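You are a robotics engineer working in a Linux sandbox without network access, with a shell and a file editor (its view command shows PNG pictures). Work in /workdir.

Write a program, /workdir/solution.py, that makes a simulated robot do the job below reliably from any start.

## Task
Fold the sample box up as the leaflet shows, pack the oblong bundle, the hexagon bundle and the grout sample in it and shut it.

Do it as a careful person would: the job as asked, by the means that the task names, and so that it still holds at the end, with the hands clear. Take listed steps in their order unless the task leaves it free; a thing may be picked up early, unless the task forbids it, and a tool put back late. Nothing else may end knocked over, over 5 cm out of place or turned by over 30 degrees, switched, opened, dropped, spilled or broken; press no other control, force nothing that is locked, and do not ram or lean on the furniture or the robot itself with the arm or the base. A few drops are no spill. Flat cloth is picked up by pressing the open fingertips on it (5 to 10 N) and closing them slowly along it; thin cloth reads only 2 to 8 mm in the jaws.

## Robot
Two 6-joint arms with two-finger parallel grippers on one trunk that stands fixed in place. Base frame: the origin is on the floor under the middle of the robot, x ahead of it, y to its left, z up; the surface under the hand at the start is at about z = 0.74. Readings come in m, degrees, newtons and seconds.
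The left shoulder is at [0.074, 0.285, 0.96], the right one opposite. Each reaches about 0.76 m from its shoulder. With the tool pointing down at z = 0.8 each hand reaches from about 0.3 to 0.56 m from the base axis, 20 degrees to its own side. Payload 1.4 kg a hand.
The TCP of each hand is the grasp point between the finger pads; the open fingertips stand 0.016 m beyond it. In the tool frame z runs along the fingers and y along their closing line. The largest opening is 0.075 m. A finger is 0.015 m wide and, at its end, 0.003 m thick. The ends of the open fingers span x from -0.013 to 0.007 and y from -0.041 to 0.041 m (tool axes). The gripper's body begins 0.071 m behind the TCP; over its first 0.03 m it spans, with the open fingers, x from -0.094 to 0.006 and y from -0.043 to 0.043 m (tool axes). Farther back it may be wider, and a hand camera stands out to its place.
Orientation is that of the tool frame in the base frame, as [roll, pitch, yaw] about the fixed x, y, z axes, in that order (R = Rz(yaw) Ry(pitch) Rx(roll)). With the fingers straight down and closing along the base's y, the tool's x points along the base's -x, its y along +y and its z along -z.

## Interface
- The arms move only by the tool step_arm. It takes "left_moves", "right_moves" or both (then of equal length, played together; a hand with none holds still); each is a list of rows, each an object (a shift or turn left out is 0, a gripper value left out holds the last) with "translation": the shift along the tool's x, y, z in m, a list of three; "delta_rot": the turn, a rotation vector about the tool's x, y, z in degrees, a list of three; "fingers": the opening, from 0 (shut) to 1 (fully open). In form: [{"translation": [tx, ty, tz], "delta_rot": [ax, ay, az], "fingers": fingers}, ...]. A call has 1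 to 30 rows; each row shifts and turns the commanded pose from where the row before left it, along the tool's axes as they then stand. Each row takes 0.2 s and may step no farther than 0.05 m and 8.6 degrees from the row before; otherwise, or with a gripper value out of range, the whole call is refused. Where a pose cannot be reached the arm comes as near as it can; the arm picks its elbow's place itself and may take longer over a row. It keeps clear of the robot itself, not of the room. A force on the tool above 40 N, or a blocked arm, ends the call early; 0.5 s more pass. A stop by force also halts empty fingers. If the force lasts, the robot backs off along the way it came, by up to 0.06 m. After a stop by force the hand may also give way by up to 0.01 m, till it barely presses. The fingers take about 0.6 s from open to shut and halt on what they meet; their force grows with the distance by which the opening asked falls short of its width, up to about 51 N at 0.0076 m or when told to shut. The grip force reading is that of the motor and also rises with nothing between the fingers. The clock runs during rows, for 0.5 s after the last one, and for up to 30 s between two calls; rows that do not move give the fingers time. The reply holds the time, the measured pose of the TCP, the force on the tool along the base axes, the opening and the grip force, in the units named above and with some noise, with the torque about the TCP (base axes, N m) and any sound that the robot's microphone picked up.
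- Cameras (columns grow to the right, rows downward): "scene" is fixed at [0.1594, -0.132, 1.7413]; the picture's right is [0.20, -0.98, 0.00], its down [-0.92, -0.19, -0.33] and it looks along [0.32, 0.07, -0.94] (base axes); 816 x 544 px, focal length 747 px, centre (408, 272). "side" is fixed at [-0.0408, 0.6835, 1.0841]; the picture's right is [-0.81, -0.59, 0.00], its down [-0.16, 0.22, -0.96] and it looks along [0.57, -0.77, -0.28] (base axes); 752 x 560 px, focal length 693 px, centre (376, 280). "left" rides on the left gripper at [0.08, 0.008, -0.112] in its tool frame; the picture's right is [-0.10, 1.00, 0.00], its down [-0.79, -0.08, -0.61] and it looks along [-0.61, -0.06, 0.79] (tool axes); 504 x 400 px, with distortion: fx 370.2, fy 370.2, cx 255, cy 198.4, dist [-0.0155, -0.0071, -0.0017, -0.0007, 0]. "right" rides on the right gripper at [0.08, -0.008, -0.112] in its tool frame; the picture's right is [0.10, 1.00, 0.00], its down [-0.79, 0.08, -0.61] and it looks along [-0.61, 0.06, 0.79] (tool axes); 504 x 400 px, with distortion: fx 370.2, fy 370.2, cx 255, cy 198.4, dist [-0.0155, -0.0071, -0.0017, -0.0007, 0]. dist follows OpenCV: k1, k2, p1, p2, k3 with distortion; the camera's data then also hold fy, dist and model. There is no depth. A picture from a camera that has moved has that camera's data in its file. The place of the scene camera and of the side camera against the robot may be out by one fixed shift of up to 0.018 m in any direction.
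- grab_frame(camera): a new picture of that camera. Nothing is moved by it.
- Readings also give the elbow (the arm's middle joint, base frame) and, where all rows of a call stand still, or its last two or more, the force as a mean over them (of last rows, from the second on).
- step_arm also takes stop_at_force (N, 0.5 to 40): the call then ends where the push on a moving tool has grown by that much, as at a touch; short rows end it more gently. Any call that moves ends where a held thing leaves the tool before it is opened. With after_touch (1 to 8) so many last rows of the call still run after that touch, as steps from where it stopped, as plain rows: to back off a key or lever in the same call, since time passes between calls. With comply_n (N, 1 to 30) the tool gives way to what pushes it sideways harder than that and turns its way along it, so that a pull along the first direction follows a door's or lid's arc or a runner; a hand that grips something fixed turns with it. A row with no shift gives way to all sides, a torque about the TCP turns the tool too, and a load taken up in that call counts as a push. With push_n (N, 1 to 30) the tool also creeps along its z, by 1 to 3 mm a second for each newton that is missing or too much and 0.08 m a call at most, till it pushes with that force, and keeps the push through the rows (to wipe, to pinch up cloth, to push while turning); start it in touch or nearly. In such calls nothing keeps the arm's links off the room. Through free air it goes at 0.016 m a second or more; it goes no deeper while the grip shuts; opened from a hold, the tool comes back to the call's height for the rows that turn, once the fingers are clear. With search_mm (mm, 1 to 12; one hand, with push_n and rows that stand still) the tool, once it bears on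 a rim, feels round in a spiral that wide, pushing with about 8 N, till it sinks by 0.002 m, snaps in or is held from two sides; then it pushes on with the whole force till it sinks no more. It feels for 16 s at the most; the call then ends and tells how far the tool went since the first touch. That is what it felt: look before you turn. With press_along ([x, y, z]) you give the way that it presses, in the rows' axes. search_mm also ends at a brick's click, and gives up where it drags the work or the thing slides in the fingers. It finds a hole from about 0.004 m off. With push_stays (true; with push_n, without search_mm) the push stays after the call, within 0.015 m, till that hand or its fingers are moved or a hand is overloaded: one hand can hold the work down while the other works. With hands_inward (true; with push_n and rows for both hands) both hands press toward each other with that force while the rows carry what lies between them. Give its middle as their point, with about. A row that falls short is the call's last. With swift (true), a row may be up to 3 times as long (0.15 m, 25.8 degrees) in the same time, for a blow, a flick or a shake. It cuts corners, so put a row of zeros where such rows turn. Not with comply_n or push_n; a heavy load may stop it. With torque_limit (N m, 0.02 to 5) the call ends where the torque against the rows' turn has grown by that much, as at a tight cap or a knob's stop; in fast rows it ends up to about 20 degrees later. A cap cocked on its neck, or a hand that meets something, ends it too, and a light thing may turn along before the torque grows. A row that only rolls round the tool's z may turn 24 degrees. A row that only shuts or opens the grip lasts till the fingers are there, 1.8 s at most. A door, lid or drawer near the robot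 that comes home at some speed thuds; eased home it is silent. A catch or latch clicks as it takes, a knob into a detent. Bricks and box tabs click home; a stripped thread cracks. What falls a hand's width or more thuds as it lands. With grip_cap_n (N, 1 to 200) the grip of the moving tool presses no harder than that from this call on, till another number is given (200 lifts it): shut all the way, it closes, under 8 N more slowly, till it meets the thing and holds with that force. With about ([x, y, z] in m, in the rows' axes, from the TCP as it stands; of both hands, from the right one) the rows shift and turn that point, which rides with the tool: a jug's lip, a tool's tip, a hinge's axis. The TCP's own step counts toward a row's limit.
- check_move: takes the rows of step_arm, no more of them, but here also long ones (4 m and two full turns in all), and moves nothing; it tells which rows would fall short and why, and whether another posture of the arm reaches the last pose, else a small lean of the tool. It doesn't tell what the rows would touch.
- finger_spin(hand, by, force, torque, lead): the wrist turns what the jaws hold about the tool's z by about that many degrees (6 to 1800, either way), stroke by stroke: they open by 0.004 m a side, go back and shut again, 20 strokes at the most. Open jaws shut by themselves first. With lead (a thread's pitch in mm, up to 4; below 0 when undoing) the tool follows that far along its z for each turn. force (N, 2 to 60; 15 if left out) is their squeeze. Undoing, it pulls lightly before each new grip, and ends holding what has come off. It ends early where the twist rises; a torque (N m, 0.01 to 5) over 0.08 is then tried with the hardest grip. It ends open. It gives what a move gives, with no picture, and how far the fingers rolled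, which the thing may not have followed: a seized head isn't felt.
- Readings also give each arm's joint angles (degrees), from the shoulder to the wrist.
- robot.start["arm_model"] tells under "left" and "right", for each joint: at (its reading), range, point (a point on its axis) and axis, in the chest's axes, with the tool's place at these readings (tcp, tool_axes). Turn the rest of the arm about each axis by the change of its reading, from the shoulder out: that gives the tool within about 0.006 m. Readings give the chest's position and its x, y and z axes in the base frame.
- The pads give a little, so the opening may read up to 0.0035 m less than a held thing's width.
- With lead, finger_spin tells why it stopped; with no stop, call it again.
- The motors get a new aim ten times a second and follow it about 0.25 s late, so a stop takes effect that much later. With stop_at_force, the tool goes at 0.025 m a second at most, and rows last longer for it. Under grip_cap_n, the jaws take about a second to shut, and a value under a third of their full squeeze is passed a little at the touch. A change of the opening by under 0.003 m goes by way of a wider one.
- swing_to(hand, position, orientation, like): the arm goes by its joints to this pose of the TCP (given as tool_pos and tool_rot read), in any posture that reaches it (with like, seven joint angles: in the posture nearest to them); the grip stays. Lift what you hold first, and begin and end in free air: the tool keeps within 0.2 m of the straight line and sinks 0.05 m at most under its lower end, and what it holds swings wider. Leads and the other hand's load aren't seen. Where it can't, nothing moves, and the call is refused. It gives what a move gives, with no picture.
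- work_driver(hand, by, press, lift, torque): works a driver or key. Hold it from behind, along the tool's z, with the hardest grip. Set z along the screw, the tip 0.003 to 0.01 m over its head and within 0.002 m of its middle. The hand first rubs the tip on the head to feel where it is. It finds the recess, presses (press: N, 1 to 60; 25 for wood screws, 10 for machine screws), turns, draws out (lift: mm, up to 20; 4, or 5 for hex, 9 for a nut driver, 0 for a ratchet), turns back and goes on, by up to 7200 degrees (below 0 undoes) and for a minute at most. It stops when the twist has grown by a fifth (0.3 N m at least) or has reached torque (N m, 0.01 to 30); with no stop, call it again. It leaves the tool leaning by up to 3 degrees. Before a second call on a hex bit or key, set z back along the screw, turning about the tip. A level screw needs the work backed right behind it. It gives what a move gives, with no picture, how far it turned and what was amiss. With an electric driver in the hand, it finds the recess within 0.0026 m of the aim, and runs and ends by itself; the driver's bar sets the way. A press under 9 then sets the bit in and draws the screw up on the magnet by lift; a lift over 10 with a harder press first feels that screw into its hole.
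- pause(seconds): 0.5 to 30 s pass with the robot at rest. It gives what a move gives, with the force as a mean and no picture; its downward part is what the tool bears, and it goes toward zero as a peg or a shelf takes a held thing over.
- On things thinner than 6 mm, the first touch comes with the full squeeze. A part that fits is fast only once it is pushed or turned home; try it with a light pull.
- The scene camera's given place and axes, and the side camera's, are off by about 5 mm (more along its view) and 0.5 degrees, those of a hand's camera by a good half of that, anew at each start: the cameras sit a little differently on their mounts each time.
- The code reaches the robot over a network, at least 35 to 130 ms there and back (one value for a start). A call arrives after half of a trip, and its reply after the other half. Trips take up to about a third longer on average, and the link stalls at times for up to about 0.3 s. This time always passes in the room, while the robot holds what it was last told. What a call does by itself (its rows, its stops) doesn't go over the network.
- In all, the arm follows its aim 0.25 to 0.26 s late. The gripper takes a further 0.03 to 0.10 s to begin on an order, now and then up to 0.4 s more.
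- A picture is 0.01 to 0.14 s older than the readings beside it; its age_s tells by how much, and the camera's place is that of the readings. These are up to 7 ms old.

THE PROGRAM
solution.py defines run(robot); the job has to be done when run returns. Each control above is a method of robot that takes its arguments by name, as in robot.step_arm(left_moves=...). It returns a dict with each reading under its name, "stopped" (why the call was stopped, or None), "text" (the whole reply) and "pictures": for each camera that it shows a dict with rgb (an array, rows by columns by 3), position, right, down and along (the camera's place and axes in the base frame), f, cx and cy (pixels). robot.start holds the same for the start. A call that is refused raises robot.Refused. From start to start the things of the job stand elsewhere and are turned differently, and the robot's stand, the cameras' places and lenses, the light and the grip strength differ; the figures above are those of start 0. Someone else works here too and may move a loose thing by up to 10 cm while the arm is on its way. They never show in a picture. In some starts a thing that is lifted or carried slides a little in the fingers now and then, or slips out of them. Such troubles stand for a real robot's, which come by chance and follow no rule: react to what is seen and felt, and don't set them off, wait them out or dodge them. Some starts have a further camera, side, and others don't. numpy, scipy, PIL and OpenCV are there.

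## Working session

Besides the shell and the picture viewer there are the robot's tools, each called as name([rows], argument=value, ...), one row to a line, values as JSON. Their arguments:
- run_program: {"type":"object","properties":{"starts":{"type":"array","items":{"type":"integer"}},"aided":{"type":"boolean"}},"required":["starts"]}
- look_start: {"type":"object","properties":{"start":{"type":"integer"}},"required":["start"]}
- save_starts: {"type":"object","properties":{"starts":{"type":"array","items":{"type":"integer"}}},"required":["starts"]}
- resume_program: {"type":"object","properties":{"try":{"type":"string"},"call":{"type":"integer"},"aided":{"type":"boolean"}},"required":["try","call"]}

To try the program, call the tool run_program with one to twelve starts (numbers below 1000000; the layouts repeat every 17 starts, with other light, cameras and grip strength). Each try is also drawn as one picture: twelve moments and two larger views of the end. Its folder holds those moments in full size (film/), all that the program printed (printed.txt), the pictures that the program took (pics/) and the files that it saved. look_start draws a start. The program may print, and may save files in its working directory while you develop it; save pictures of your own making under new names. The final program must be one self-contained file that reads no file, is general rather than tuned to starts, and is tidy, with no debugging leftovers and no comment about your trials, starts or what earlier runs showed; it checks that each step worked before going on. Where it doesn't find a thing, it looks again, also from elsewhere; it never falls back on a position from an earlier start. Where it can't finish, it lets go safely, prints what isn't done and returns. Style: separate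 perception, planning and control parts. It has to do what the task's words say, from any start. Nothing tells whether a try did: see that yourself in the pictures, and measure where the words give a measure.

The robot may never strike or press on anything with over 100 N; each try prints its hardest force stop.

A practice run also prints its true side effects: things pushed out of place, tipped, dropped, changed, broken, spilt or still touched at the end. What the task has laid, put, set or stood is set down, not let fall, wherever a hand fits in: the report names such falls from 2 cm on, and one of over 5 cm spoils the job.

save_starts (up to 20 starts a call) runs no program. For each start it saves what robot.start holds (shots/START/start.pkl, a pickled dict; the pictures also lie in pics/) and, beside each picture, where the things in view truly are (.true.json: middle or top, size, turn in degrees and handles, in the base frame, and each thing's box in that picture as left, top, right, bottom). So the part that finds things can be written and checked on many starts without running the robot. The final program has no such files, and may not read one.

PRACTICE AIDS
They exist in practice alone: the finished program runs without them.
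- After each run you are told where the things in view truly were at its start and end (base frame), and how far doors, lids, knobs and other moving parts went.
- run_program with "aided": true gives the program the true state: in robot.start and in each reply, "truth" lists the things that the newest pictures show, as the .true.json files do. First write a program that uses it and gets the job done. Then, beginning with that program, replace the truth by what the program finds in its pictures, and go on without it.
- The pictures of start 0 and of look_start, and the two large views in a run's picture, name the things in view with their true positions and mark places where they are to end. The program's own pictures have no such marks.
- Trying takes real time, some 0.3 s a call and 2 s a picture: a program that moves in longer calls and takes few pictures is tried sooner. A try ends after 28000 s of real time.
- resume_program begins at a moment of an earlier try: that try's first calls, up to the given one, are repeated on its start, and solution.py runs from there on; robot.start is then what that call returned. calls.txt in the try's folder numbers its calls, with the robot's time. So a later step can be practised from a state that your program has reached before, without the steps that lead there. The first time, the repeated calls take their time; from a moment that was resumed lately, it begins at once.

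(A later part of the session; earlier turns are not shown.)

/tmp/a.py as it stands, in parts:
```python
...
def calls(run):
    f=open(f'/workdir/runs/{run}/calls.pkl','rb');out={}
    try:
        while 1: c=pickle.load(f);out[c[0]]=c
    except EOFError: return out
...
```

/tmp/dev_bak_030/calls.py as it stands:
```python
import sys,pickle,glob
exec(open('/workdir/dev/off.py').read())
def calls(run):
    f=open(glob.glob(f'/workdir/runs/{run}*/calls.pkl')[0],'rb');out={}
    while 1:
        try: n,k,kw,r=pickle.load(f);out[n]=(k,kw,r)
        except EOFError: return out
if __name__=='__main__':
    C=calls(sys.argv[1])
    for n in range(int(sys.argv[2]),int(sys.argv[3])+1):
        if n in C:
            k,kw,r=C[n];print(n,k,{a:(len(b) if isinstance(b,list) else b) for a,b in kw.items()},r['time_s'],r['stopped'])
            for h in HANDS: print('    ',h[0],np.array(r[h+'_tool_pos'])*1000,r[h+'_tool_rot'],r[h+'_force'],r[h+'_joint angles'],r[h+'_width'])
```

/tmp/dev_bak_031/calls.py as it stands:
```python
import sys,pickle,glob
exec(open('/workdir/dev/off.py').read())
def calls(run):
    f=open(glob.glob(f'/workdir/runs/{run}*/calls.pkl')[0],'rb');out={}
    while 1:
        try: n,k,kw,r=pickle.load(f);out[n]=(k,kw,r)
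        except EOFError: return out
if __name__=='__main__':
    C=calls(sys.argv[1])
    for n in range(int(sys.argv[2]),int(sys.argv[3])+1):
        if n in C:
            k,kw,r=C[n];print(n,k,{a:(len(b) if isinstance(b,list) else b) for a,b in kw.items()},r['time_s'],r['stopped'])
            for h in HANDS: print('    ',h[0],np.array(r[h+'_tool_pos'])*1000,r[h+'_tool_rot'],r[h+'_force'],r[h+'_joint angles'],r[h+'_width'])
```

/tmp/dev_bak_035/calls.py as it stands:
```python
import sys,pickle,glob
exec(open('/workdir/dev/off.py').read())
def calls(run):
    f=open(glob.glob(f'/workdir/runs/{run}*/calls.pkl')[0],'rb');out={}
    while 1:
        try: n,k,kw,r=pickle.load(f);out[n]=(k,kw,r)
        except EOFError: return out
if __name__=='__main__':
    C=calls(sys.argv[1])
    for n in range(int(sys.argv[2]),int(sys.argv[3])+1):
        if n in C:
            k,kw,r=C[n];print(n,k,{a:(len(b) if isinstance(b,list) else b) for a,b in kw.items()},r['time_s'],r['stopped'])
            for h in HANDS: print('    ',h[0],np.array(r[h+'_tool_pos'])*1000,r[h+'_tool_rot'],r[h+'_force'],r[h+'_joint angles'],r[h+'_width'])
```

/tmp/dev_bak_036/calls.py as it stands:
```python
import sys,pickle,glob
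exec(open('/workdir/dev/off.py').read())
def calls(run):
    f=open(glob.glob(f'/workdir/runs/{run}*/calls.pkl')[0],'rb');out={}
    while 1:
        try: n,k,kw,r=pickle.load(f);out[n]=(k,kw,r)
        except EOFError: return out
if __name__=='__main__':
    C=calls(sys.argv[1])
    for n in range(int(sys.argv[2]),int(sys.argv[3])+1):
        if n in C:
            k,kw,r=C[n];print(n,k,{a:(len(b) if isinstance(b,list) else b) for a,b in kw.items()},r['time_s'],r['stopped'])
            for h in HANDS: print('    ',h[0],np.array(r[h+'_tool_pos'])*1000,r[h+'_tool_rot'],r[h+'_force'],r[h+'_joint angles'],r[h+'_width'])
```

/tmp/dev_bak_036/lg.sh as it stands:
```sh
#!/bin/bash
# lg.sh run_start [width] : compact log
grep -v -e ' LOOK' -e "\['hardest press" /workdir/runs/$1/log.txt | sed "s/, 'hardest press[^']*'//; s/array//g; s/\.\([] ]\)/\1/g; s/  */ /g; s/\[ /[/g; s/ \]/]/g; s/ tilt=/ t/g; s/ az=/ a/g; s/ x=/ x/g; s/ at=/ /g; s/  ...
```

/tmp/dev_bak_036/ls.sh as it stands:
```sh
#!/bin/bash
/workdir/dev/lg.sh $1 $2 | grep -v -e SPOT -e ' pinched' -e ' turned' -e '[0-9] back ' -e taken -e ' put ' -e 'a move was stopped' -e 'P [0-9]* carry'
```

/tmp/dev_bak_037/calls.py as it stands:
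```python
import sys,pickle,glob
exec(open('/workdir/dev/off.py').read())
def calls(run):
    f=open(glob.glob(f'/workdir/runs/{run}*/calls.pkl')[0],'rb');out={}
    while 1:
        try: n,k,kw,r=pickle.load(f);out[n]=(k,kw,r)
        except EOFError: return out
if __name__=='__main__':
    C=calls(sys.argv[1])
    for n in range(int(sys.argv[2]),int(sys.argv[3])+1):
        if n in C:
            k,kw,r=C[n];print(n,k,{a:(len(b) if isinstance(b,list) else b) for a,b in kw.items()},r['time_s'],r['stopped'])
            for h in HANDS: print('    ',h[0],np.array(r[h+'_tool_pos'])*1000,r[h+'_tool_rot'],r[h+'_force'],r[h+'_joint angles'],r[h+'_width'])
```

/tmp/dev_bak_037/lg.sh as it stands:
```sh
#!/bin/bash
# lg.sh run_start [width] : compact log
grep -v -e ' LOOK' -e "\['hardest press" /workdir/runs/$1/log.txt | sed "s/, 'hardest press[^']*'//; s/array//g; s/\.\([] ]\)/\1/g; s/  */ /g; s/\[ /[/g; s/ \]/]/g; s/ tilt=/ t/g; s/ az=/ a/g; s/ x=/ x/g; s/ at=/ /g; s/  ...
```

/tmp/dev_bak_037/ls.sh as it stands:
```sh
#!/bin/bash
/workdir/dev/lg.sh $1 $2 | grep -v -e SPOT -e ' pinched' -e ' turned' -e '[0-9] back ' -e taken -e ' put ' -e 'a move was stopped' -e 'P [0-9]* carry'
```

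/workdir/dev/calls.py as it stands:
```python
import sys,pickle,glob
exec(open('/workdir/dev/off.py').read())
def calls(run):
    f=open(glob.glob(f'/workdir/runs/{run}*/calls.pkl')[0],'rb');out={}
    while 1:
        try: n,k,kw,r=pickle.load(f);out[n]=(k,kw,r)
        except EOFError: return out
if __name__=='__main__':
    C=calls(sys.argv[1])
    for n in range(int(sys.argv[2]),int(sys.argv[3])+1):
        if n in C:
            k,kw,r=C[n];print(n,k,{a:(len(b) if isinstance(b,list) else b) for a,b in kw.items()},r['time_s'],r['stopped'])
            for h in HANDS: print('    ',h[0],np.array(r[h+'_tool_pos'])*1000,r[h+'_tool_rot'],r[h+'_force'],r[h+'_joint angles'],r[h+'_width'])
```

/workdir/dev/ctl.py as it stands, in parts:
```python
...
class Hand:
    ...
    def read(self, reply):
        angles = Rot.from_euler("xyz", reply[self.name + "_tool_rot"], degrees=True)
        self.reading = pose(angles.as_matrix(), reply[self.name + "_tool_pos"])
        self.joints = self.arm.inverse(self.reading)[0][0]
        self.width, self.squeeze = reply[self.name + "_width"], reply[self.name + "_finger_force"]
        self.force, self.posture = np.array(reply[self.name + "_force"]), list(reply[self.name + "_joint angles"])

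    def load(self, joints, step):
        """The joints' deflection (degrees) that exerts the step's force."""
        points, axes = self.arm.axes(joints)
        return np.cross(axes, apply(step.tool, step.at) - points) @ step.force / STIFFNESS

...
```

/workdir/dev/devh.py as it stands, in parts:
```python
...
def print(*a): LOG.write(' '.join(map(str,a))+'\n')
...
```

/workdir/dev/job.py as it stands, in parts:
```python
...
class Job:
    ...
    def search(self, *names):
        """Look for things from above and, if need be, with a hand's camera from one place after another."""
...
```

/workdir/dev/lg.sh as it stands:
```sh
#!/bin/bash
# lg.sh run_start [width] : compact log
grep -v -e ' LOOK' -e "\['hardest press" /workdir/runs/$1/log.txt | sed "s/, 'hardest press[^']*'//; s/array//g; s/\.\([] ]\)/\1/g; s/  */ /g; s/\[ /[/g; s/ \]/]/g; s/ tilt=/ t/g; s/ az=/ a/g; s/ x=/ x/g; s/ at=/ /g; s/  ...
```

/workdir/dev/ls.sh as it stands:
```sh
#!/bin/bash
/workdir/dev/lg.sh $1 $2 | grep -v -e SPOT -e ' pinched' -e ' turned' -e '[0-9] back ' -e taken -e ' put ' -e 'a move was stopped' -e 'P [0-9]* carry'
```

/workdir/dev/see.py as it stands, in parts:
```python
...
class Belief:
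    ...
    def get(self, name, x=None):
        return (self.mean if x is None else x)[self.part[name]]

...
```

```bash
cd /workdir; dev/ls.sh 039_start3 150 | sed -n '8,200p' | cut -c1-150 | head -90
```

```text
 135 over near=60 0 l: w=0.0 [1 1 2] r: w=0.2 [0 0 -2]
 168 over near=144 nbe=-22 nfe=-22 0 l: w=0.0 [3 1 1] r: w=0.2 [9 3 -3]
DONE the near side 175 t=259 near=87 nfe=-13 nbe=-13
P 175 slide [35 2 40] 1 0.00 l 0.00 [-122 0 0] t2 a-180 x90 | -
P 185 lift far 0.11 l 0.11 [74 55 3] t7 a74 x98 | -
 195 rolled 0 l: w=49.7 [9 -4 8]
 202 rolled 0 l: w=59.1 [-1 -4 4]
P 206 far 1.73 l 0.31 55.0 t24 a45 x135 | r 0.00 [-25 0 3] t0 a-180 x90
 222 over far=62 0 l: w=0.0 [3 -4 0] r: w=0.2 [1 -0 1]
 246 over far=154 fbe=-54 ffe=-54 0 l: w=0.0 [-5 -3 -1] r: w=0.2 [1 -2 1]
DONE the far side 253 t=393 near=85 nfe=-13 nbe=-13 far=95 ffe=-41 fbe=-42
P 253 lift front 0.20 r 0.20 [-15 -120 3] t7 a-164 x172 | -
 265 rolled 0 r: w=55.3 [5 3 5]
 272 rolled 0 r: w=50.5 [5 -2 7]
REFIND [348.5 22.4 40.4] [0.335, 0.032, 0.742] 40.0
DONE the front wall's edge 277 t=437 top=5 inner=14 near=85 nfe=-13 nbe=-13 far=94 ffe=-41 fbe=-41
P 277 near front ear 150 lead 0 1.02 r 0.24 [-121 -116 0] t7 a-139 x77 | l 0.02 [50 165 3] t0 a-180 x-150
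DONE the near front ear 295 t=484 top=5 inner=14 near=87 nfe=88 nbe=-13 far=95 ffe=-41 fbe=-41
P 295 slide [35 -1 10] 1 0.00 r 0.00 [-122 -55 0] t2 a-180 x-90 | -
P 305 far front ear 150 lead 22 1.34 r 0.65 [121 -116 0] t19 a-84 x-69 | l 0.00 [50 165 3] t0 a-180 x-150
DONE the far front ear 323 t=546 top=5 inner=14 near=86 nfe=88 nbe=-13 far=90 ffe=88 fbe=-41
P 323 slide [37 2 0] 1 0.00 r 0.00 [-122 -55 0] t3 a-180 x-90 | -
P 333 near back ear 150 lead 44 1.30 l 0.24 [-121 116 0] t4 a99 x-121 | r 0.07 [50 -110 3] t12 a-90 x180
DONE the near back ear 351 t=609 top=5 inner=14 near=88 nfe=88 nbe=88 far=90 ffe=88 fbe=-41
P 351 far back ear 150 lead 22 1.23 l 0.64 [121 116 0] t20 a72 x70 | r 0.07 [50 -110 3] t12 a-90 x180
DONE the far back ear 369 t=656 top=5 inner=14 near=88 nfe=88 nbe=88 far=90 ffe=88 fbe=89
DONE the near front ear 370 t=656 top=5 inner=14 near=88 nfe=88 nbe=88 far=90 ffe=88 fbe=89
DONE the far front ear 371 t=656 top=5 inner=14 near=88 nfe=88 nbe=88 far=89 ffe=88 fbe=89
P 371 front 0.30 r 0.18 -15.0 t16 a-90 x137 | l 0.13 [-25 30 3] t0 a-180 x180
 394 over front=73 inner=28 top=15 0 l: w=0.0 [1 2 1]
DONE the front wall 400 t=687 front=33 top=6 inner=16 near=88 nfe=88 nbe=88 far=90 ffe=88 fbe=89
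P 400 roll 0.96 r 0.36 -40.0 t22 a-87 x-180 | l 0.56 [-20 55 3] t0 a-180 x-150
 >> 429 ['stopped in row 2 (right hand): the held thing left the tool']
 433 tucked front=89 inner=57 top=96 0 l: w=0.0 [1 -0 2] r: w=25.1 [-1 -0 -2]
 436 closed front=89 inner=67 top=94 0 l: w=0.0 [1 -1 2] r: w=19.2 [-1 -5 -5]
 440 borne front=89 inner=100 top=73 0 l: w=0.0 [1 -0 2] r: w=12.8 [2 -1 -14]
 443 squeezed front=90 inner=108 top=70 0 l: w=0.0 [1 -0 2] r: w=10.2 [2 -0 -15]
 >> 444 ['stopped in row 2 (right hand): FORCE at 40 N']
 >> 445 ['stopped in row 4 (right hand): the held thing left the tool']
 448 borne front=90 inner=108 top=70 0 l: w=0.0 [0 -2 2] r: w=10.7 [9 2 -8]
 >> 449 ['heard: click, click']
 451 squeezed front=90 inner=100 top=81 2 l: w=0.0 [0 -2 2] r: w=8.8 [10 4 -7]
DONE the inner wall 457 t=740 front=89 top=91 inner=87 near=89 nfe=89 nbe=88 far=89 ffe=89 fbe=89
P 457 slide [43 -1 40] 1 0.00 l 0.00 [-122 55 0] t0 a-180 x90 | -
P 469 lift far wing 0.14 l 0.14 [62 200 3] t7 a74 x98 | -
 >> 480 ['stopped in row 2 (left hand): FORCE at 40 N']
P 484 lift far wing 0.34 l 0.34 [62 200 3] t7 a74 x98 | -
 >> 496 ['stopped in row 2 (left hand): FORCE at 40 N']
P 500 lift far wing 0.19 l 0.19 [62 200 3] t7 a74 x98 | -
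 >> 512 ['stopped in row 3 (left hand): FORCE at 40 N']
P 516 lift far wing 0.47 l 0.47 [62 200 3] t8 a69 x92 | -
 >> 528 ['stopped in row 2 (left hand): FORCE at 40 N']
DONE the far wing 533 t=848 front=89 top=91 inner=87 near=89 nfe=89 nbe=88 far=89 ffe=89 fbe=88
FAILURE the far wing
```

```bash
cd /workdir; python3 dev/calls.py 039_start3 474 481 | grep -v '^     r' | cut -c1-200; grep -n -B12 -A3 ">> 480" runs/039_start3/log.txt | cut -c1-200; for s in 0 15 47 11 8; do echo == $s; grep -E "lift (far|near) wing|lift flap|rolled" runs/039_start$s/log.txt | tail -9 | cut -c1-130; done
```

```text
474 step_arm {'left_moves': 3} 775.5 None
     l [365.6 220.6 770.1] [-176.2, 4.0, 141.6] [0.2, -0.2, 0.6] [15.0, 32.3, 0.0, 113.9, 31.6, 85.0, -23.4] 0.0749
476 step_arm {'left_moves': 1} 777.7 None
     l [365.4 221.9 769. ] [-176.2, 3.8, 141.7] [0.7, -0.3, 0.3] [14.9, 32.5, 0.0, 114.0, 31.6, 85.0, -23.5] 0.0749
477 step_arm {'left_moves': 1} 778.4 None
     l [363.3 219.6 768.4] [-175.7, 3.8, 141.6] [0.8, -0.4, -1.6] [15.2, 32.4, 0.0, 114.3, 31.4, 84.6, -23.3] 0.0749
478 step_arm {'left_moves': 1} 779.2 None
     l [363.2 217.4 770.1] [-175.3, 4.2, 142.0] [0.0, 0.1, -1.2] [15.2, 32.2, 0.0, 114.2, 31.6, 84.1, -22.9] 0.0749
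479 step_arm {'left_moves': 9} 781.6 None
     l [364.8 218.3 755.2] [-176.1, 4.4, 141.8] [1.0, -0.9, 24.5] [15.3, 34.3, 0.0, 115.0, 28.2, 84.7, -22.9] 0.0748
480 step_arm {'left_moves': 6, 'grip_cap_n': 16} 782.5 stopped in row 2 (left hand): the force on the tool passed its limit at 40 N (the readings are from after the stop); the commanded pose is now th
     l [361.9 216.3 757.7] [-175.2, 4.0, 141.9] [0.5, 0.3, 0.3] [15.4, 34.1, 0.0, 114.8, 29.2, 84.0, -22.8] 0.0703
481 swing_to {'hand': 'right', 'position': 3, 'orientation': 3, 'like': 7} 783.8 None
     l [363.4 216.4 756.8] [-175.4, 4.4, 141.9] [-0.2, -1.4, 2.5] [15.4, 34.1, 0.0, 114.9, 28.7, 84.1, -22.8] 0.0709
175-457 LOOK scene ok [370.2  18.8  -0.2] ([0.364, 0.022], 0.0, 0) front=89/89 top=92/92 inner=88/88 near=90/90 nfe=90/90 nbe=88/88 far=90/90 ffe=90/90 fbe=89/89
176-DONE the inner wall 457 t=740 front=89 top=91 inner=87 near=89 nfe=89 nbe=88 far=89 ffe=89 fbe=89
177-PLAN 457 slide [43. -1. 40.] 1 0.00 l c=0.00 at=[-122.   55.    0.] tilt=0 az=-180 x=90 | -
178-460 LOOK right ok [370.2  18.8  -0.2] ([0.364, 0.022], 0.0, 0) front=89/89 top=92/92 inner=88/88 near=89/90 nfe=90/90 nbe=88/88 far=90/90 ffe=90 fbe=89/89
179-461 LOOK left ok [370.   18.9  -0.2] ([0.364, 0.022], 0.0, 0) front=89/89 top=92/92 inner=88/88 near=90/90 nfe=90/90 nbe=88/88 far=90/90 ffe=90 fbe=89/89
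180-  CHECK 465 pinched  2 l: w=2.0 miss=[-2.  0.  0.]
181-468 LOOK left ok [429.7 -10.2  39.8] ([0.423, -0.007], 40.0, 0) front=89/89 top=92/92 inner=88/88 near=90/90 nfe=90/90 nbe=88/88 far=90/90 ffe=90 fbe=89/89
182-469 LOOK right ok [429.6 -10.1  39.8] ([0.423, -0.007], 40.0, 0) front=89/89 top=92/92 inner=88/88 near=90/90 nfe=90/90 nbe=88/88 far=90/90 ffe=90 fbe=89/89
183-PLAN 469 lift far wing 0.14 l c=0.14 at=[ 62. 200.   3.] tilt=7 az=74 x=98 | -
184-472 LOOK right ok [429.9 -10.   39.9] ([0.423, -0.007], 40.0, 0) front=89/89 top=92/92 inner=88/88 near=90/90 nfe=90/90 nbe=88 far=90 ffe=90/90 fbe=89/89
185-473 LOOK left ok [429.4  -9.3  40. ] ([0.423, -0.007], 40.0, 0) front=89/89 top=92/92 inner=88/88 near=89/90 nfe=90/90 nbe=88 far=90 ffe=90/90 fbe=89/89
186-475 LOOK left ok [429.4  -9.2  39.9] ([0.423, -0.007], 40.0, 0) front=89/89 top=92/92 inner=88/88 near=90/90 nfe=90/90 nbe=88 far=90/90 ffe=90 fbe=89/89
187:  >> 480 ['stopped in row 2 (left hand): the force on the tool passed its limit at 40 N (the readings are from after the stop); the commanded pose is now the measured one']
188-the far wing: a move was stopped: stopped in row 2 (left hand): the force on the tool passed its limit at 40 N (the readings are from after the stop); the commanded pose is now the measured one
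189-483 LOOK left ok [429.2  -6.2  40. ] ([0.423, -0.006], 40.0, 0) front=89/89 top=92/92 inner=88/88 near=90 nfe=90/90 nbe=88/88 far=90/90 ffe=90 fbe=89/89
190-484 LOOK right ok [429.4  -8.5  40. ] ([0.423, -0.006], 40.0, 0) front=89/89 top=92/92 inner=88/88 near=89 nfe=90/90 nbe=88/88 far=90/90 ffe=90 fbe=89/89
== 0
  CHECK 142 rolled  0 l: w=58.3 miss=[ 3. -2.  6.]
  CHECK 206 rolled  0 r: w=58.4 miss=[ 1.  5. -2.]
  CHECK 214 rolled  0 r: w=49.7 miss=[ 3. -1.  1.]
PLAN 423 lift far wing 0.14 l c=0.14 at=[ 62. 200.   3.] tilt=7 az=74 x=98 | -
  CHECK 436 rolled  2 l: w=50.4 miss=[12. -4.  7.]
PLAN 507 lift near wing 0.05 l c=0.05 at=[-62. 248.   3.] tilt=7 az=106 x=82 | -
  CHECK 519 rolled  2 l: w=57.3 miss=[ 3. -2.  5.]
PLAN 589 lift flap 0.05 l c=0.05 at=[-45. 260.   3.] tilt=7 az=164 x=-172 | -
  CHECK 601 rolled  2 l: w=58.1 miss=[6. 0. 5.]
== 15
  CHECK 471 rolled  2 l: w=48.2 miss=[ 9. -2.  6.]
  CHECK 477 rolled  2 l: w=53.6 miss=[ 3. -3.  4.]
PLAN 525 lift near wing 0.06 l c=0.06 at=[-62. 248.   3.] tilt=7 az=106 x=82 | -
  CHECK 535 rolled  2 l: w=50.3 miss=[-5. -2.  8.]
  CHECK 542 rolled  2 l: w=46.9 miss=[-2.  0.  9.]
  CHECK 551 rolled  2 l: w=57.5 miss=[ 2. -1.  5.]
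PLAN 607 lift flap 0.05 l c=0.05 at=[-45. 260.   3.] tilt=7 az=164 x=-172 | -
  CHECK 619 rolled  2 l: w=50.6 miss=[1. 7. 8.]
  CHECK 625 rolled  2 l: w=53.1 miss=[5. 0. 6.]
== 47
PLAN 410 lift far wing 0.77 l c=0.77 at=[ 62. 200.   3.] tilt=7 az=74 x=98 | -
  CHECK 423 rolled  2 l: w=50.4 miss=[10. -5.  8.]
  CHECK 429 rolled  2 l: w=48.0 miss=[13. -5.  8.]
  CHECK 439 rolled  2 l: w=54.4 miss=[ 3. -4.  6.]
PLAN 499 lift near wing 0.05 l c=0.05 at=[-62. 248.   3.] tilt=7 az=106 x=82 | -
  CHECK 512 rolled  2 l: w=49.1 miss=[-3. -2.  6.]
  CHECK 518 rolled  2 l: w=49.8 miss=[ 9. -4.  5.]
PLAN 560 lift flap 0.05 l c=0.05 at=[-22. 260.   3.] tilt=7 az=164 x=-172 | -
  CHECK 573 rolled  2 l: w=55.8 miss=[ 4. -4.  4.]
== 11
  CHECK 445 rolled  2 l: w=50.4 miss=[-2. -0.  4.]
PLAN 497 lift near wing 0.06 l c=0.06 at=[-62. 248.   3.] tilt=7 az=106 x=82 | -
  CHECK 508 rolled  2 l: w=47.0 miss=[-6. -1.  6.]
  CHECK 515 rolled  2 l: w=47.0 miss=[ 6. -1.  5.]
  CHECK 525 rolled  2 l: w=48.9 miss=[ 7. -3.  4.]
  CHECK 532 rolled  2 l: w=48.6 miss=[-2. -0.  5.]
  CHECK 541 rolled  2 l: w=47.1 miss=[-4. -0.  5.]
PLAN 585 lift flap 0.05 l c=0.05 at=[-22. 260.   3.] tilt=7 az=164 x=-172 | -
  CHECK 595 rolled  2 l: w=56.3 miss=[-1. -2.  2.]
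== 8
  CHECK 229 rolled  0 r: w=50.7 miss=[ 6. -3.  8.]
PLAN 427 lift far wing 0.14 l c=0.14 at=[ 62. 200.   3.] tilt=7 az=74 x=98 | -
  CHECK 439 rolled  2 l: w=47.3 miss=[ 6. -2.  5.]
  CHECK 445 rolled  2 l: w=51.8 miss=[-3. -4.  3.]
PLAN 497 lift near wing 0.05 l c=0.05 at=[-62. 248.   3.] tilt=7 az=106 x=82 | -
  CHECK 510 rolled  2 l: w=47.1 miss=[-5. -1.  5.]
  CHECK 516 rolled  2 l: w=52.7 miss=[ 3. -3.  2.]
PLAN 553 lift flap 0.05 l c=0.05 at=[-45. 260.   3.] tilt=7 az=164 x=-172 | -
  CHECK 566 rolled  2 l: w=57.3 miss=[ 0. -2.  2.]
```

```bash
cd /workdir; dev/ls.sh 039_start0 170 | sed -n '/DONE the inner wall/,$p' | head -75
```

```text
DONE the inner wall 411 t=718 front=89 top=88 inner=90 near=89 nfe=89 nbe=88 far=89 ffe=89 fbe=88
P 411 slide [43 -1 40] 1 0.00 l 0.00 [-122 55 0] t1 a-180 x90 | -
P 423 lift far wing 0.14 l 0.14 [62 200 3] t7 a74 x98 | -
 436 rolled 2 l: w=50.4 [12 -4 7]
 >> 441 ['stopped in row 4 (left hand): FORCE at 40 N']
P 445 far wing 1.53 l 0.24 200.0 t16 a-0 x-133 | r 0.47 [-48 178 3] t12 a180 x-119
 463 over fw=62 2 l: w=0.1 [5 -4 1] r: w=0.1 [2 0 -2]
 487 over fw=162 2 l: w=0.1 [-6 -1 3] r: w=0.1 [2 -0 -2]
DONE the far wing 494 t=839 front=89 top=88 inner=90 near=89 nfe=89 nbe=88 far=89 ffe=89 fbe=88 fw=97
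P 494 slide [43 -7 0] 1 0.00 l 0.00 [-122 55 0] t1 a-180 x90 | -
P 507 lift near wing 0.05 l 0.05 [-62 248 3] t7 a106 x82 | -
 519 rolled 2 l: w=57.3 [3 -2 5]
P 523 near wing 1.98 r 0.84 200.0 t24 a-112 x-62 | l 0.67 [20 225 3] t24 a60 x-85
 >> 525 ['left OOR: row 27 (row 27: the arm would meet the other arm; short by 0.007 m and 6.0 degrees)', 'right hand out of reach, approached as far as the arm can: row 
P 530 near wing 3.12 r 1.98 200.0 t32 a-90 x-36 | l 0.69 [48 225 3] t12 a30 x-89
 >> 531 ['right hand would fall short: row 1, 2, 3 (row 1: the arm would meet the other arm; short by 0.008 m and 4.0 degrees; another posture of the arm reaches the last
 >> 533 ['right OOR: row 1 (row 1: the arm would meet the other arm; short by 0.004 m and 1.0 degrees)']
the left arm's command is uncertain: it found no way there; nothing moved
P 537 slide [39 -13 -10] 1 0.13 r 0.13 [-122 0 0] t18 a-92 x-90 | -
P 547 near wing 2.96 l 0.83 248.0 t24 a112 x-94 | r 0.70 [20 200 3] t24 a-90 x-154
 582 over nw=165 2 l: w=0.0 [10 -4 4] r: w=0.0 [5 4 1]
DONE the near wing 589 t=1042 front=89 top=88 inner=91 near=89 nfe=89 nbe=88 nw=99 far=89 ffe=89 fbe=88 fw=97
P 589 lift flap 0.05 l 0.05 [-45 260 3] t7 a164 x-172 | -
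 601 rolled 2 l: w=58.1 [6 0 5]
P 605 flap 0.48 l 0.28 -45.0 t24 a112 x-158 | r 0.10 [-48 178 3] t12 a-60 x-179
 622 over flap=66 2 l: w=0.1 [4 5 -1] r: w=0.0 [1 0 0]
 643 over flap=172 2 l: w=0.1 [7 -6 2] r: w=0.0 [1 0 0]
DONE the flap 650 t=1126 front=89 top=88 inner=91 flap=103 near=89 nfe=89 nbe=88 nw=99 far=89 ffe=89 fbe=87 fw=97
P 650 lid lift 1.99 l 0.55 [0 308 0] t38 a-162 x170 | r 0.88 [40 -20 3] t12 a-90 x180
 662 lifted flap=94 lid=13 2 r: w=0.0 [-2 4 -1]
DONE the back wall 671 t=1157 front=89 top=87 inner=91 back=12 flap=103 near=89 nfe=89 nbe=88 nw=99 far=89 ffe=89 fbe=87 fw=97
 710 over lid=12 2 r: w=0.0 [1 1 1]
DONE the back wall 718 t=1214 front=89 top=87 inner=91 back=45 flap=103 near=89 nfe=89 nbe=88 nw=99 far=89 ffe=89 fbe=88 fw=97
REFIND [389.7 -135.2 -8.6] [0.379, -0.148, 0.741] -5.0
DONE packing the oblong bundle 747 t=1250 front=89 top=87 inner=91 back=41 flap=103 near=89 nfe=89 nbe=88 nw=99 far=89 ffe=89 fbe=88 fw=97
DONE packing the hexagon bundle 774 t=1282 front=89 top=87 inner=91 back=41 flap=103 near=89 nfe=89 nbe=88 nw=99 far=89 ffe=89 fbe=88 fw=97
DONE packing the grout sample 800 t=1311 front=89 top=87 inner=91 back=41 flap=103 near=89 nfe=89 nbe=88 nw=99 far=89 ffe=89 fbe=88 fw=97
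P 800 shut 1.02 l 0.52 -50.0 t32 a135 x-135 | r 0.22 0.0 t24 a-120 x176
 811 15/366 at -52 225 117 FF [0 -0.1 0] miss 2 -1 2 w0 | nan 0 104 99 97
 814 30/366 at -51 213 128 FF [-0.1 -0.1 0.2] miss 1 -1 1 w0 | nan 0 104 99 97
 817 45/366 at -50 202 138 FF [-0.1 -0.2 0.2] miss 0 -1 1 w0 | nan 1 104 99 97
 820 60/366 at -50 189 147 FF [-0.1 -0.3 0.3] miss 0 0 0 w0 | nan 1 104 99 97
 823 75/366 at -50 175 152 FF [-0.1 -0.4 0.3] miss -0 1 2 w0 | nan 2 104 99 97
 826 90/366 at -50 161 159 FF [-0.2 -0.3 0.5] miss -0 1 2 w0 | nan 2 104 99 97
 829 105/366 at -50 148 164 FF [-0.3 -0.1 0.9] miss -0 1 2 w0 | nan 3 104 99 97
 832 120/366 at -49 132 169 FF [-0.4 -0.2 1] miss -1 1 1 w0 | nan 3 104 99 97
 835 135/366 at -49 118 171 FF [-0.4 -0.3 0.9] miss -1 1 1 w0 | nan 4 104 99 97
 838 150/366 at -49 103 174 FF [-0.4 -0.5 0.9] miss -1 1 1 w0 | nan 4 104 99 97
 841 165/366 at -50 87 176 FF [-0.4 -0.6 0.8] miss -0 2 1 w0 | nan 5 104 99 97
 844 180/366 at -49 73 176 FF [-0.4 -0.5 0.9] miss -1 2 -0 w0 | nan 7 104 99 97
 847 195/366 at -49 60 174 FF [-0.5 -0.5 0.8] miss -1 -0 1 w0 | nan 12 104 99 97
 850 210/366 at -48 45 170 FF [-0.5 -0.4 0.6] miss -2 -0 1 w0 | nan 19 104 99 97
 853 225/366 at -48 31 165 FF [-0.5 -0.4 0.5] miss -2 0 1 w0 | nan 26 104 99 97
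 856 240/366 at -48 17 158 FF [-0.5 -0.3 0.3] miss -2 0 2 w0 | nan 34 104 99 nan
 859 255/366 at -48 7 150 FF [-0.5 -0.2 0.3] miss -2 -1 1 w0 | nan 40 104 99 nan
 862 270/366 at -48 -5 139 FF [-0.5 -0.1 0.1] miss -2 -1 2 w0 | nan 47 104 99 97
 865 285/366 at -48 -15 127 FF [-0.5 -0 0.1] miss -2 -1 3 w0 | nan 54 104 99 97
 868 300/366 at -49 -23 115 FF [-0.6 0.2 0.1] miss -1 -2 2 w0 | nan 62 103 99 97
 871 315/366 at -48 -30 102 FF [-0.7 0.3 0.1] miss -2 -1 3 w0 | nan 69 103 99 97
 874 330/366 at -49 -35 89 FF [-0.7 0.5 0.2] miss -1 -2 1 w0 | nan 76 103 99 97
 877 345/366 at -49 -39 74 FF [-0.7 0.6 0.1] miss -1 -2 2 w0 | nan 83 103 99 97
 880 360/366 at -50 -40 59 FF [-0.7 0.8 0] miss -0 -2 2 w0 | nan 90 103 99 97
 883 366/366 at -50 -40 55 FF [-0.8 0.8 -0] miss -0 -3 0 w0 | nan 92 103 99 97
 886 366/366 at -50 -40 54 FF [-0.6 0.4 -0.3] miss -0 -3 1 w0 | nan 92 103 99 97
 890 over lid=92 2 l: w=0.0 [-0 -3 1] r: w=0.0 [-1 0 3]
 893 pressed lid=92 2 l: w=0.0 [2 -3 4] r: w=0.0 [-0 -1 3]
 >> 894 ["left OOR: row 1 (row 1: the arm would meet the robot's body; short by 0.01 m and 2.0 degrees)"]
P 900 shut 1.74 l 0.62 -50.0 t32 a112 x-158 | r 0.39 0.0 t36 a-120 x150
 911 15/204 at -49 90 163 FF [-0 -0.1 -0] miss -1 2 -5 w0 | nan 57 103 99 nan
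 914 26/204 at -50 80 159 FF [0.2 -0.4 -0.8] miss -0 1 -2 w0 | nan 58 103 99 nan
 917 41/204 at -49 65 159 FF [0.2 -0.5 -0.9] miss -1 1 -2 w0 | nan 58 103 99 nan
 920 56/204 at -48 51 154 FF [0.3 -0.7 -1.2] miss -2 0 -2 w0 | nan 61 103 99 nan
 923 71/204 at -48 42 153 FF [0.3 -0.9 -1.5] miss -2 -5 -6 w0 | nan 61 103 99 nan
 926 79/204 at -48 37 152 FF [0.8 -2.4 -3.1] miss -2 -7 -7 w0 | nan 60 103 99 nan
 929 83/204 at -48 33 151 FF [1.1 -4.8 -4.9] miss -2 -8 -8 w0 | nan 60 103 99 nan
```

```bash
cd /workdir; cat > /tmp/nips.py <<'E'
import pickle,glob,numpy as np,re
np.set_printoptions(precision=0,suppress=True,linewidth=200)
for d in sorted(glob.glob('runs/03[79]_*')):
    try:f=open(d+'/calls.pkl','rb')
    except: continue
    C=[]
    while 1:
        try:C.append(pickle.load(f))
        except Exception:break
    L=open(d+'/log.txt').read().split('\n');plans=[(int(l.split()[1]),l) for l in L if l.startswith('PLAN') and ' lift ' in l and 'lid lift' not in l]
    out=[];last=None
    for i,(n,k,kw,r) in enumerate(C):
        if kw.get('grip_cap_n')==16:
            h='left' if 'left_moves' in kw else 'right';p=[l for m,l in plans if m<=n][-1]
            name=re.search(r'lift (.*?) [0-9]',p).group(1)
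            F=lambda j:np.linalg.norm(C[j][3][h+'_force']) if not C[j][3]['stopped'] else 99
            if p!=last: out.append('| '+''.join(w[0] for w in name.split())+name[1]+h[0].upper());last=p
            out.append('%d/%d/%d:%.0f'%(F(i-1),F(i),F(i+1),1000*C[i+1][3][h+'_width']))
    print(d[5:],' '.join(out))
E
python3 /tmp/nips.py
```

```text
037_start0 | neL 23/24/24:61 | faL 23/23/21:61 | frR 24/26/25:60 25/26/25:50 24/26/25:50
037_start11 | neL 24/99/1:75 | neL 22/25/26:51 23/27/26:50 | faL 24/24/18:55
037_start13 | neL 22/25/25:56 | faL 21/23/21:48 24/24/17:50 | frR 22/27/27:46 23/26/25:47 24/25/25:47 25/25/27:47 23/25/25:46 | frR 22/28/26:47 22/26/26:46 23/27/25:47 23/25/26:48 22/27/26:46 | frR 23/26/25:47 23/26/24:47 22/27/26:46 21/27/26:47 22/26/25:47 | frR 22/27/25:47 23/26/25:47 21/27/26:47 23/27/26:47 22/26/28:47
037_start15 | faL 23/23/20:59 | neL 22/25/23:51 22/24/24:50 | frR 23/24/25:47 24/23/24:50 24/23/26:50 23/22/25:48 22/23/28:47 | fwaL 25/24/24:50 23/25/22:59 | nweL 22/26/25:49 23/26/24:53 | flL 22/22/25:56
037_start23 | neR 21/24/25:60 | faL 24/23/20:58
037_start26 | neL 23/26/25:48 22/27/24:57 | faL 25/23/18:62
037_start30 | neL 22/24/25:50 20/25/26:58 | faL 22/23/21:60
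037_start32 | faL 23/23/16:56 | neL 24/23/23:61 | frR 24/24/25:48 23/24/25:47 24/23/25:47 24/23/25:47 | frR 24/24/24:47 22/22/25:47 21/24/26:47 23/23/25:47 23/22/26:52
037_start34 | neL 21/23/24:60 | faL 20/23/16:50 | frR 22/23/26:48 21/25/99:50
037_start43 | neL 24/26/25:48 23/26/25:48 24/27/24:55
037_start47 | neL 22/24/24:59 | faL 22/23/22:48 21/22/18:59 | frR 20/25/24:54 22/24/24:49 20/24/22:50 22/24/25:48 19/23/24:48 | fwaL 23/24/20:50 25/24/99:49 | nweL 18/24/26:47 18/23/26:49 18/25/25:49 18/23/25:49 20/21/26:48 | flL 22/25/23:51
037_start9 | neL 22/26/25:49 23/26/25:59 | faL 23/23/23:48 22/23/21:58
039_start0 | neL 21/24/22:60 | faL 21/23/20:58 | frR 25/25/25:58 26/22/26:50 | fwaL 24/22/22:50 23/99/0:67 | nweL 23/27/23:57 | flL 21/23/28:58
039_start11 | neL 23/25/21:50 25/26/22:51 | faL 23/24/23:50 24/23/24:61 | frR 24/23/25:55 24/23/24:50 | fwaL 24/24/25:48 23/23/19:50 | nweL 23/28/24:47 24/30/23:47 24/27/24:49 22/24/24:49 23/27/26:47 | flL 22/23/24:56
039_start15 | faL 24/25/23:48 23/23/18:60 | neL 22/99/1:70 | neL 23/26/28:62 | frR 26/26/27:58 23/22/26:50 | fwaL 20/21/19:48 21/22/18:54 | nweL 20/24/23:50 20/26/23:47 22/24/24:58 | flL 21/21/25:51 21/21/22:53
039_start3 | neL 23/26/25:49 22/26/24:49 22/25/23:58 | faL 22/23/22:50 22/23/21:59 | frR 23/23/25:55 26/24/24:50 | fwaL 24/99/2:71 | fwaL 25/99/0:74 | fwaL 25/99/1:69 | fwaL 24/99/0:72
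039_start47 | neL 21/24/23:50 | faL 22/23/22:49 23/23/19:55 | frR 22/23/24:52 22/20/23:51 | fwaL 23/24/24:50 25/25/24:48 24/25/19:54 | nweL 24/25/25:49 21/25/23:50 | flL 23/23/23:56
039_start8 | neL 23/23/27:53 23/23/23:51 | faL 24/25/21:47 22/24/20:61 | frR 24/23/26:51 24/24/25:51 | fwaL 23/25/23:47 23/23/20:52 | nweL 23/27/26:47 24/29/24:53 | flL 22/24/25:57
039_start9 | neL 23/26/25:49 23/27/23:58 | faL 23/23/22:48 24/23/15:57 | frR 22/21/25:57 23/21/23:49 24/22/22:50
```

```bash
cd /workdir; grep -A22 "PLAN 497 lift near wing" runs/039_start11/log.txt | cut -c1-190; python3 dev/calls.py 039_start11 502 516 | grep -v '^     r' | cut -c1-140; dev/ls.sh 039_start11 120| tail -3;  dev/ls.sh 039_start8 120| grep -A12 "lid lift"
```

```text
PLAN 497 lift near wing 0.06 l c=0.06 at=[-62. 248.   3.] tilt=7 az=106 x=82 | -
500 LOOK right ok [428.4 -68.3   0.3] ([0.435, -0.063], 0.0, 0) front=89/90 top=92/92 inner=87/87 near=90/90 nfe=90/90 nbe=89/89 far=90 ffe=90 fbe=89 fw=100/100
501 LOOK left ok [428.4 -68.3   0.2] ([0.435, -0.063], 0.0, 0) front=90/90 top=92/92 inner=87/87 near=90/90 nfe=90/90 nbe=89/89 far=90 ffe=90 fbe=89 fw=100/100
503 LOOK left ok [428.4 -68.3   0.2] ([0.435, -0.063], 0.0, 0) front=90/90 top=92/92 inner=87/87 near=90/90 nfe=90/90 nbe=89/89 far=90 ffe=90 fbe=89 fw=100/100
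  CHECK 508 rolled  2 l: w=47.0 miss=[-6. -1.  6.]
  CHECK 515 rolled  2 l: w=47.0 miss=[ 6. -1.  5.]
518 LOOK left ok [428.8 -68.9  -0. ] ([0.435, -0.062], 0.0, 0) front=90/90 top=92/92 inner=87/87 near=90/90 nfe=90/90 nbe=89/89 nw=4/4 far=90 ffe=90 fbe=89 fw=100/100
  CHECK 525 rolled  2 l: w=48.9 miss=[ 7. -3.  4.]
  CHECK 532 rolled  2 l: w=48.6 miss=[-2. -0.  5.]
535 LOOK left ok [428.6 -68.3  -0.7] ([0.432, -0.061], -1.0, 0) front=90/90 top=92/92 inner=87/87 near=90/90 nfe=90/90 nbe=88/88 nw=33/33 far=90 ffe=90 fbe=89 fw=100/100
  CHECK 541 rolled  2 l: w=47.1 miss=[-4. -0.  5.]
544 LOOK left ok [427.1 -67.6  -0.8] ([0.43, -0.06], -1.0, 0) front=90/90 top=92/92 inner=87/87 near=90/90 nfe=90/90 nbe=88/88 nw=41/41 far=90 ffe=90 fbe=89 fw=100/100
545 LOOK right ok [423.8 -66.5  -0.8] ([0.43, -0.06], -1.0, 0) front=89/90 top=92/92 inner=87/87 near=90/90 nfe=90/90 nbe=88/88 nw=41/41 far=90 ffe=90 fbe=89 fw=100/100
PLAN 545 near wing 1.67 r c=0.88 at=200.0 tilt=32 az=-112 x=-58 | l c=0.64 at=[ 20. 225.   3.] tilt=24 az=60 x=-85
549 LOOK right ok [423.5 -66.4  -0.9] ([0.43, -0.06], -1.0, 0) front=89 top=92 inner=87 near=90/90 nfe=90/90 nbe=88/88 nw=41/41 far=90/90 ffe=90 fbe=88/88 fw=100/100
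550 LOOK left ok [423.5 -66.2  -0.8] ([0.43, -0.06], -1.0, 0) front=89 top=92 inner=87 near=90/90 nfe=90/90 nbe=88/88 nw=41/41 far=90/90 ffe=90 fbe=88/88 fw=100/100
  CHECK 578 over nw=172 2 l: w=0.0 miss=[-4. -6.  2.] r: w=0.3 miss=[ 5. -1.  4.]
583 LOOK right ok [423.3 -65.2  -1.1] ([0.43, -0.06], -1.0, 0) front=89 top=92 inner=87 near=90/90 nfe=90/90 nbe=88/88 nw=103/103 far=90/90 ffe=90 fbe=88/88 fw=100/100
584 LOOK left ok [423.2 -65.   -0.8] ([0.43, -0.06], -1.0, 0) front=89 top=92 inner=87 near=90/90 nfe=90/90 nbe=88/88 nw=103/103 far=90/90 ffe=90 fbe=88/88 fw=100/100
585 LOOK scene ok [424.4 -66.8  -0.6] ([0.43, -0.06], -1.0, 0) front=89 top=92 inner=87 near=90/90 nfe=90/90 nbe=88/88 nw=103/103 far=90/90 ffe=90 fbe=88/88 fw=100/100
DONE the near wing 585 t=971 front=89 top=92 inner=86 near=89 nfe=89 nbe=88 nw=103 far=90 ffe=89 fbe=88 fw=99
PLAN 585 lift flap 0.05 l c=0.05 at=[-22. 260.   3.] tilt=7 az=164 x=-172 | -
588 LOOK right ok [424.1 -66.8  -0.7] ([0.43, -0.06], -1.0, 0) front=89 top=92/92 inner=87 near=90/90 nfe=90 nbe=88/88 nw=103/103 far=90/90 ffe=90 fbe=88/88 fw=100/100
502 step_arm {'left_moves': 3} 852.9 None
     l [338.7 190.2 772.2] [175.2, 4.3, 80.1] [0.3, -0.5, 1.0] [28.1, 22.4, 0.0, 130.2, 21.5, 87.4, -71.5] 0.0749
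504 step_arm {'left_moves': 1} 854.8 None
     l [337.8 191.4 769.8] [175.6, 4.3, 80.4] [-0.3, -0.8, 0.7] [27.9, 22.8, 0.0, 130.3, 21.4, 87.3, -71.4] 0.0749
505 step_arm {'left_moves': 1} 855.6 None
     l [336.8 189.1 770.3] [175.8, 4.8, 79.7] [0.4, -0.1, -0.3] [28.1, 22.7, 0.0, 130.2, 21.6, 86.7, -71.9] 0.0749
506 step_arm {'left_moves': 9} 858.0 None
     l [332.3 189.5 757.2] [177.4, 5.3, 79.8] [2.9, -1.7, 23.3] [27.8, 25.3, 0.0, 130.4, 20.2, 85.8, -72.1] 0.0742
507 step_arm {'left_moves': 6, 'grip_cap_n': 16} 859.8 None
     l [329.3 191.7 753.2] [179.1, 5.0, 80.1] [-2.7, -0.8, 28.0] [27.7, 26.5, 0.0, 129.5, 21.6, 85.5, -72.1] 0.0669
508 step_arm {'left_moves': 7} 861.8 None
     l [356.5 188.7 766.2] [-152.9, 9.5, 83.9] [-1.5, -0.5, 24.6] [20.5, 49.2, 0.0, 89.9, 65.6, 75.2, -81.1] 0.047
509 step_arm {'left_moves': 9, 'grip_cap_n': 200} 864.2 None
     l [343.4 188.3 777.3] [-171.6, 7.0, 81.5] [2.9, -0.8, -1.5] [24.5, 30.5, 0.0, 115.1, 40.6, 81.0, -74.9] 0.0747
510 step_arm {'left_moves': 2} 865.2 None
     l [340.3 188.4 771.6] [175.5, 4.9, 80.2] [3.8, -1.6, -0.8] [27.9, 22.8, 0.0, 129.6, 21.7, 86.7, -71.6] 0.0747
511 step_arm {'left_moves': 1} 866.0 None
     l [338.  187.2 771.7] [175.6, 5.3, 80.2] [2.0, -0.5, -0.3] [28.0, 22.5, 0.0, 129.9, 21.7, 86.4, -71.4] 0.0747
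512 step_arm {'left_moves': 1} 866.8 None
     l [336.3 187.  771.9] [176.0, 5.3, 80.1] [0.0, 0.2, -1.5] [28.2, 22.5, 0.0, 129.9, 22.1, 86.2, -71.3] 0.0747
513 step_arm {'left_moves': 9} 869.2 None
     l [332.8 186.8 759.2] [176.8, 5.7, 80.1] [3.4, -0.3, 24.4] [28.1, 24.7, 0.0, 130.5, 20.0, 85.6, -71.4] 0.0741
514 step_arm {'left_moves': 6, 'grip_cap_n': 16} 871.1 None
     l [324.2 189.7 754.5] [-179.4, 5.9, 81.0] [-0.5, -2.3, 30.8] [27.6, 26.4, 0.0, 129.1, 23.2, 84.2, -71.4] 0.0525
515 step_arm {'left_moves': 7} 873.1 None
     l [344.6 188.9 766.8] [-150.2, 9.5, 85.0] [-2.7, -2.1, 23.7] [20.7, 49.5, 0.0, 90.6, 67.2, 74.2, -80.7] 0.047
516 step_arm {'left_moves': 9, 'grip_cap_n': 200} 875.7 None
     l [342.6 188.2 777.7] [-171.6, 7.2, 81.6] [2.8, -0.7, -0.6] [24.5, 30.3, 0.0, 115.2, 40.7, 80.8, -75.0] 0.075
 925 pressed lid=92 2 l: w=0.2 [3 -2 4] r: w=0.2 [-8 -2 4]
 928 pressed lid=92 2 l: w=0.2 [4 -3 6] r: w=0.2 [-8 -2 4]
DONE shutting the lid 935 t=1344 front=89 top=92 inner=87 back=86 lid=86 flap=103 near=89 nfe=89 nbe=89 nw=103 far=89 ff
P 623 lid lift 1.44 l 0.11 [-45 308 0] t22 a-144 x176 | r 0.42 [40 -20 3] t12 a-90 x-151
 635 lifted back=43 flap=93 lid=12 2 r: w=0.1 [-0 0 2]
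DONE the back wall 644 t=1058 front=89 top=92 inner=86 back=13 flap=101 near=90 nfe=89 nbe=88 nw=101 far=89 ffe=89 fbe=8
P 644 slide [41 -1 20] 1 0.00 l 0.00 [-122 0 0] t0 a-0 x90 | -
 695 over lid=12 2 r: w=0.1 [-0 1 2]
DONE the back wall 703 t=1147 front=89 top=92 inner=86 back=42 flap=101 near=90 nfe=89 nbe=88 nw=101 far=89 ffe=89 fbe=8
DONE packing the oblong bundle 730 t=1180 front=89 top=92 inner=86 back=42 flap=101 near=90 nfe=89 nbe=88 nw=101 far=89 
DONE packing the hexagon bundle 757 t=1209 front=89 top=92 inner=86 back=42 flap=101 near=90 nfe=89 nbe=88 nw=101 far=89
DONE packing the grout sample 786 t=1239 front=89 top=92 inner=86 back=42 flap=101 near=90 nfe=89 nbe=88 nw=101 far=89 f
P 786 shut 0.64 l 0.28 50.0 t24 a90 x180 | r 0.16 0.0 t24 a-90 x125
 797 15/360 at 52 219 119 FF [0 -0.1 0] miss -2 -1 0 w0 | nan 0 102 101 100
 800 30/360 at 52 206 130 FF [0 -0.1 0.1] miss -2 1 -1 w0 | nan 0 102 101 100
 803 45/360 at 51 195 139 FF [-0 -0.2 0.1] miss -1 1 -1 w0 | nan 1 102 101 100
```

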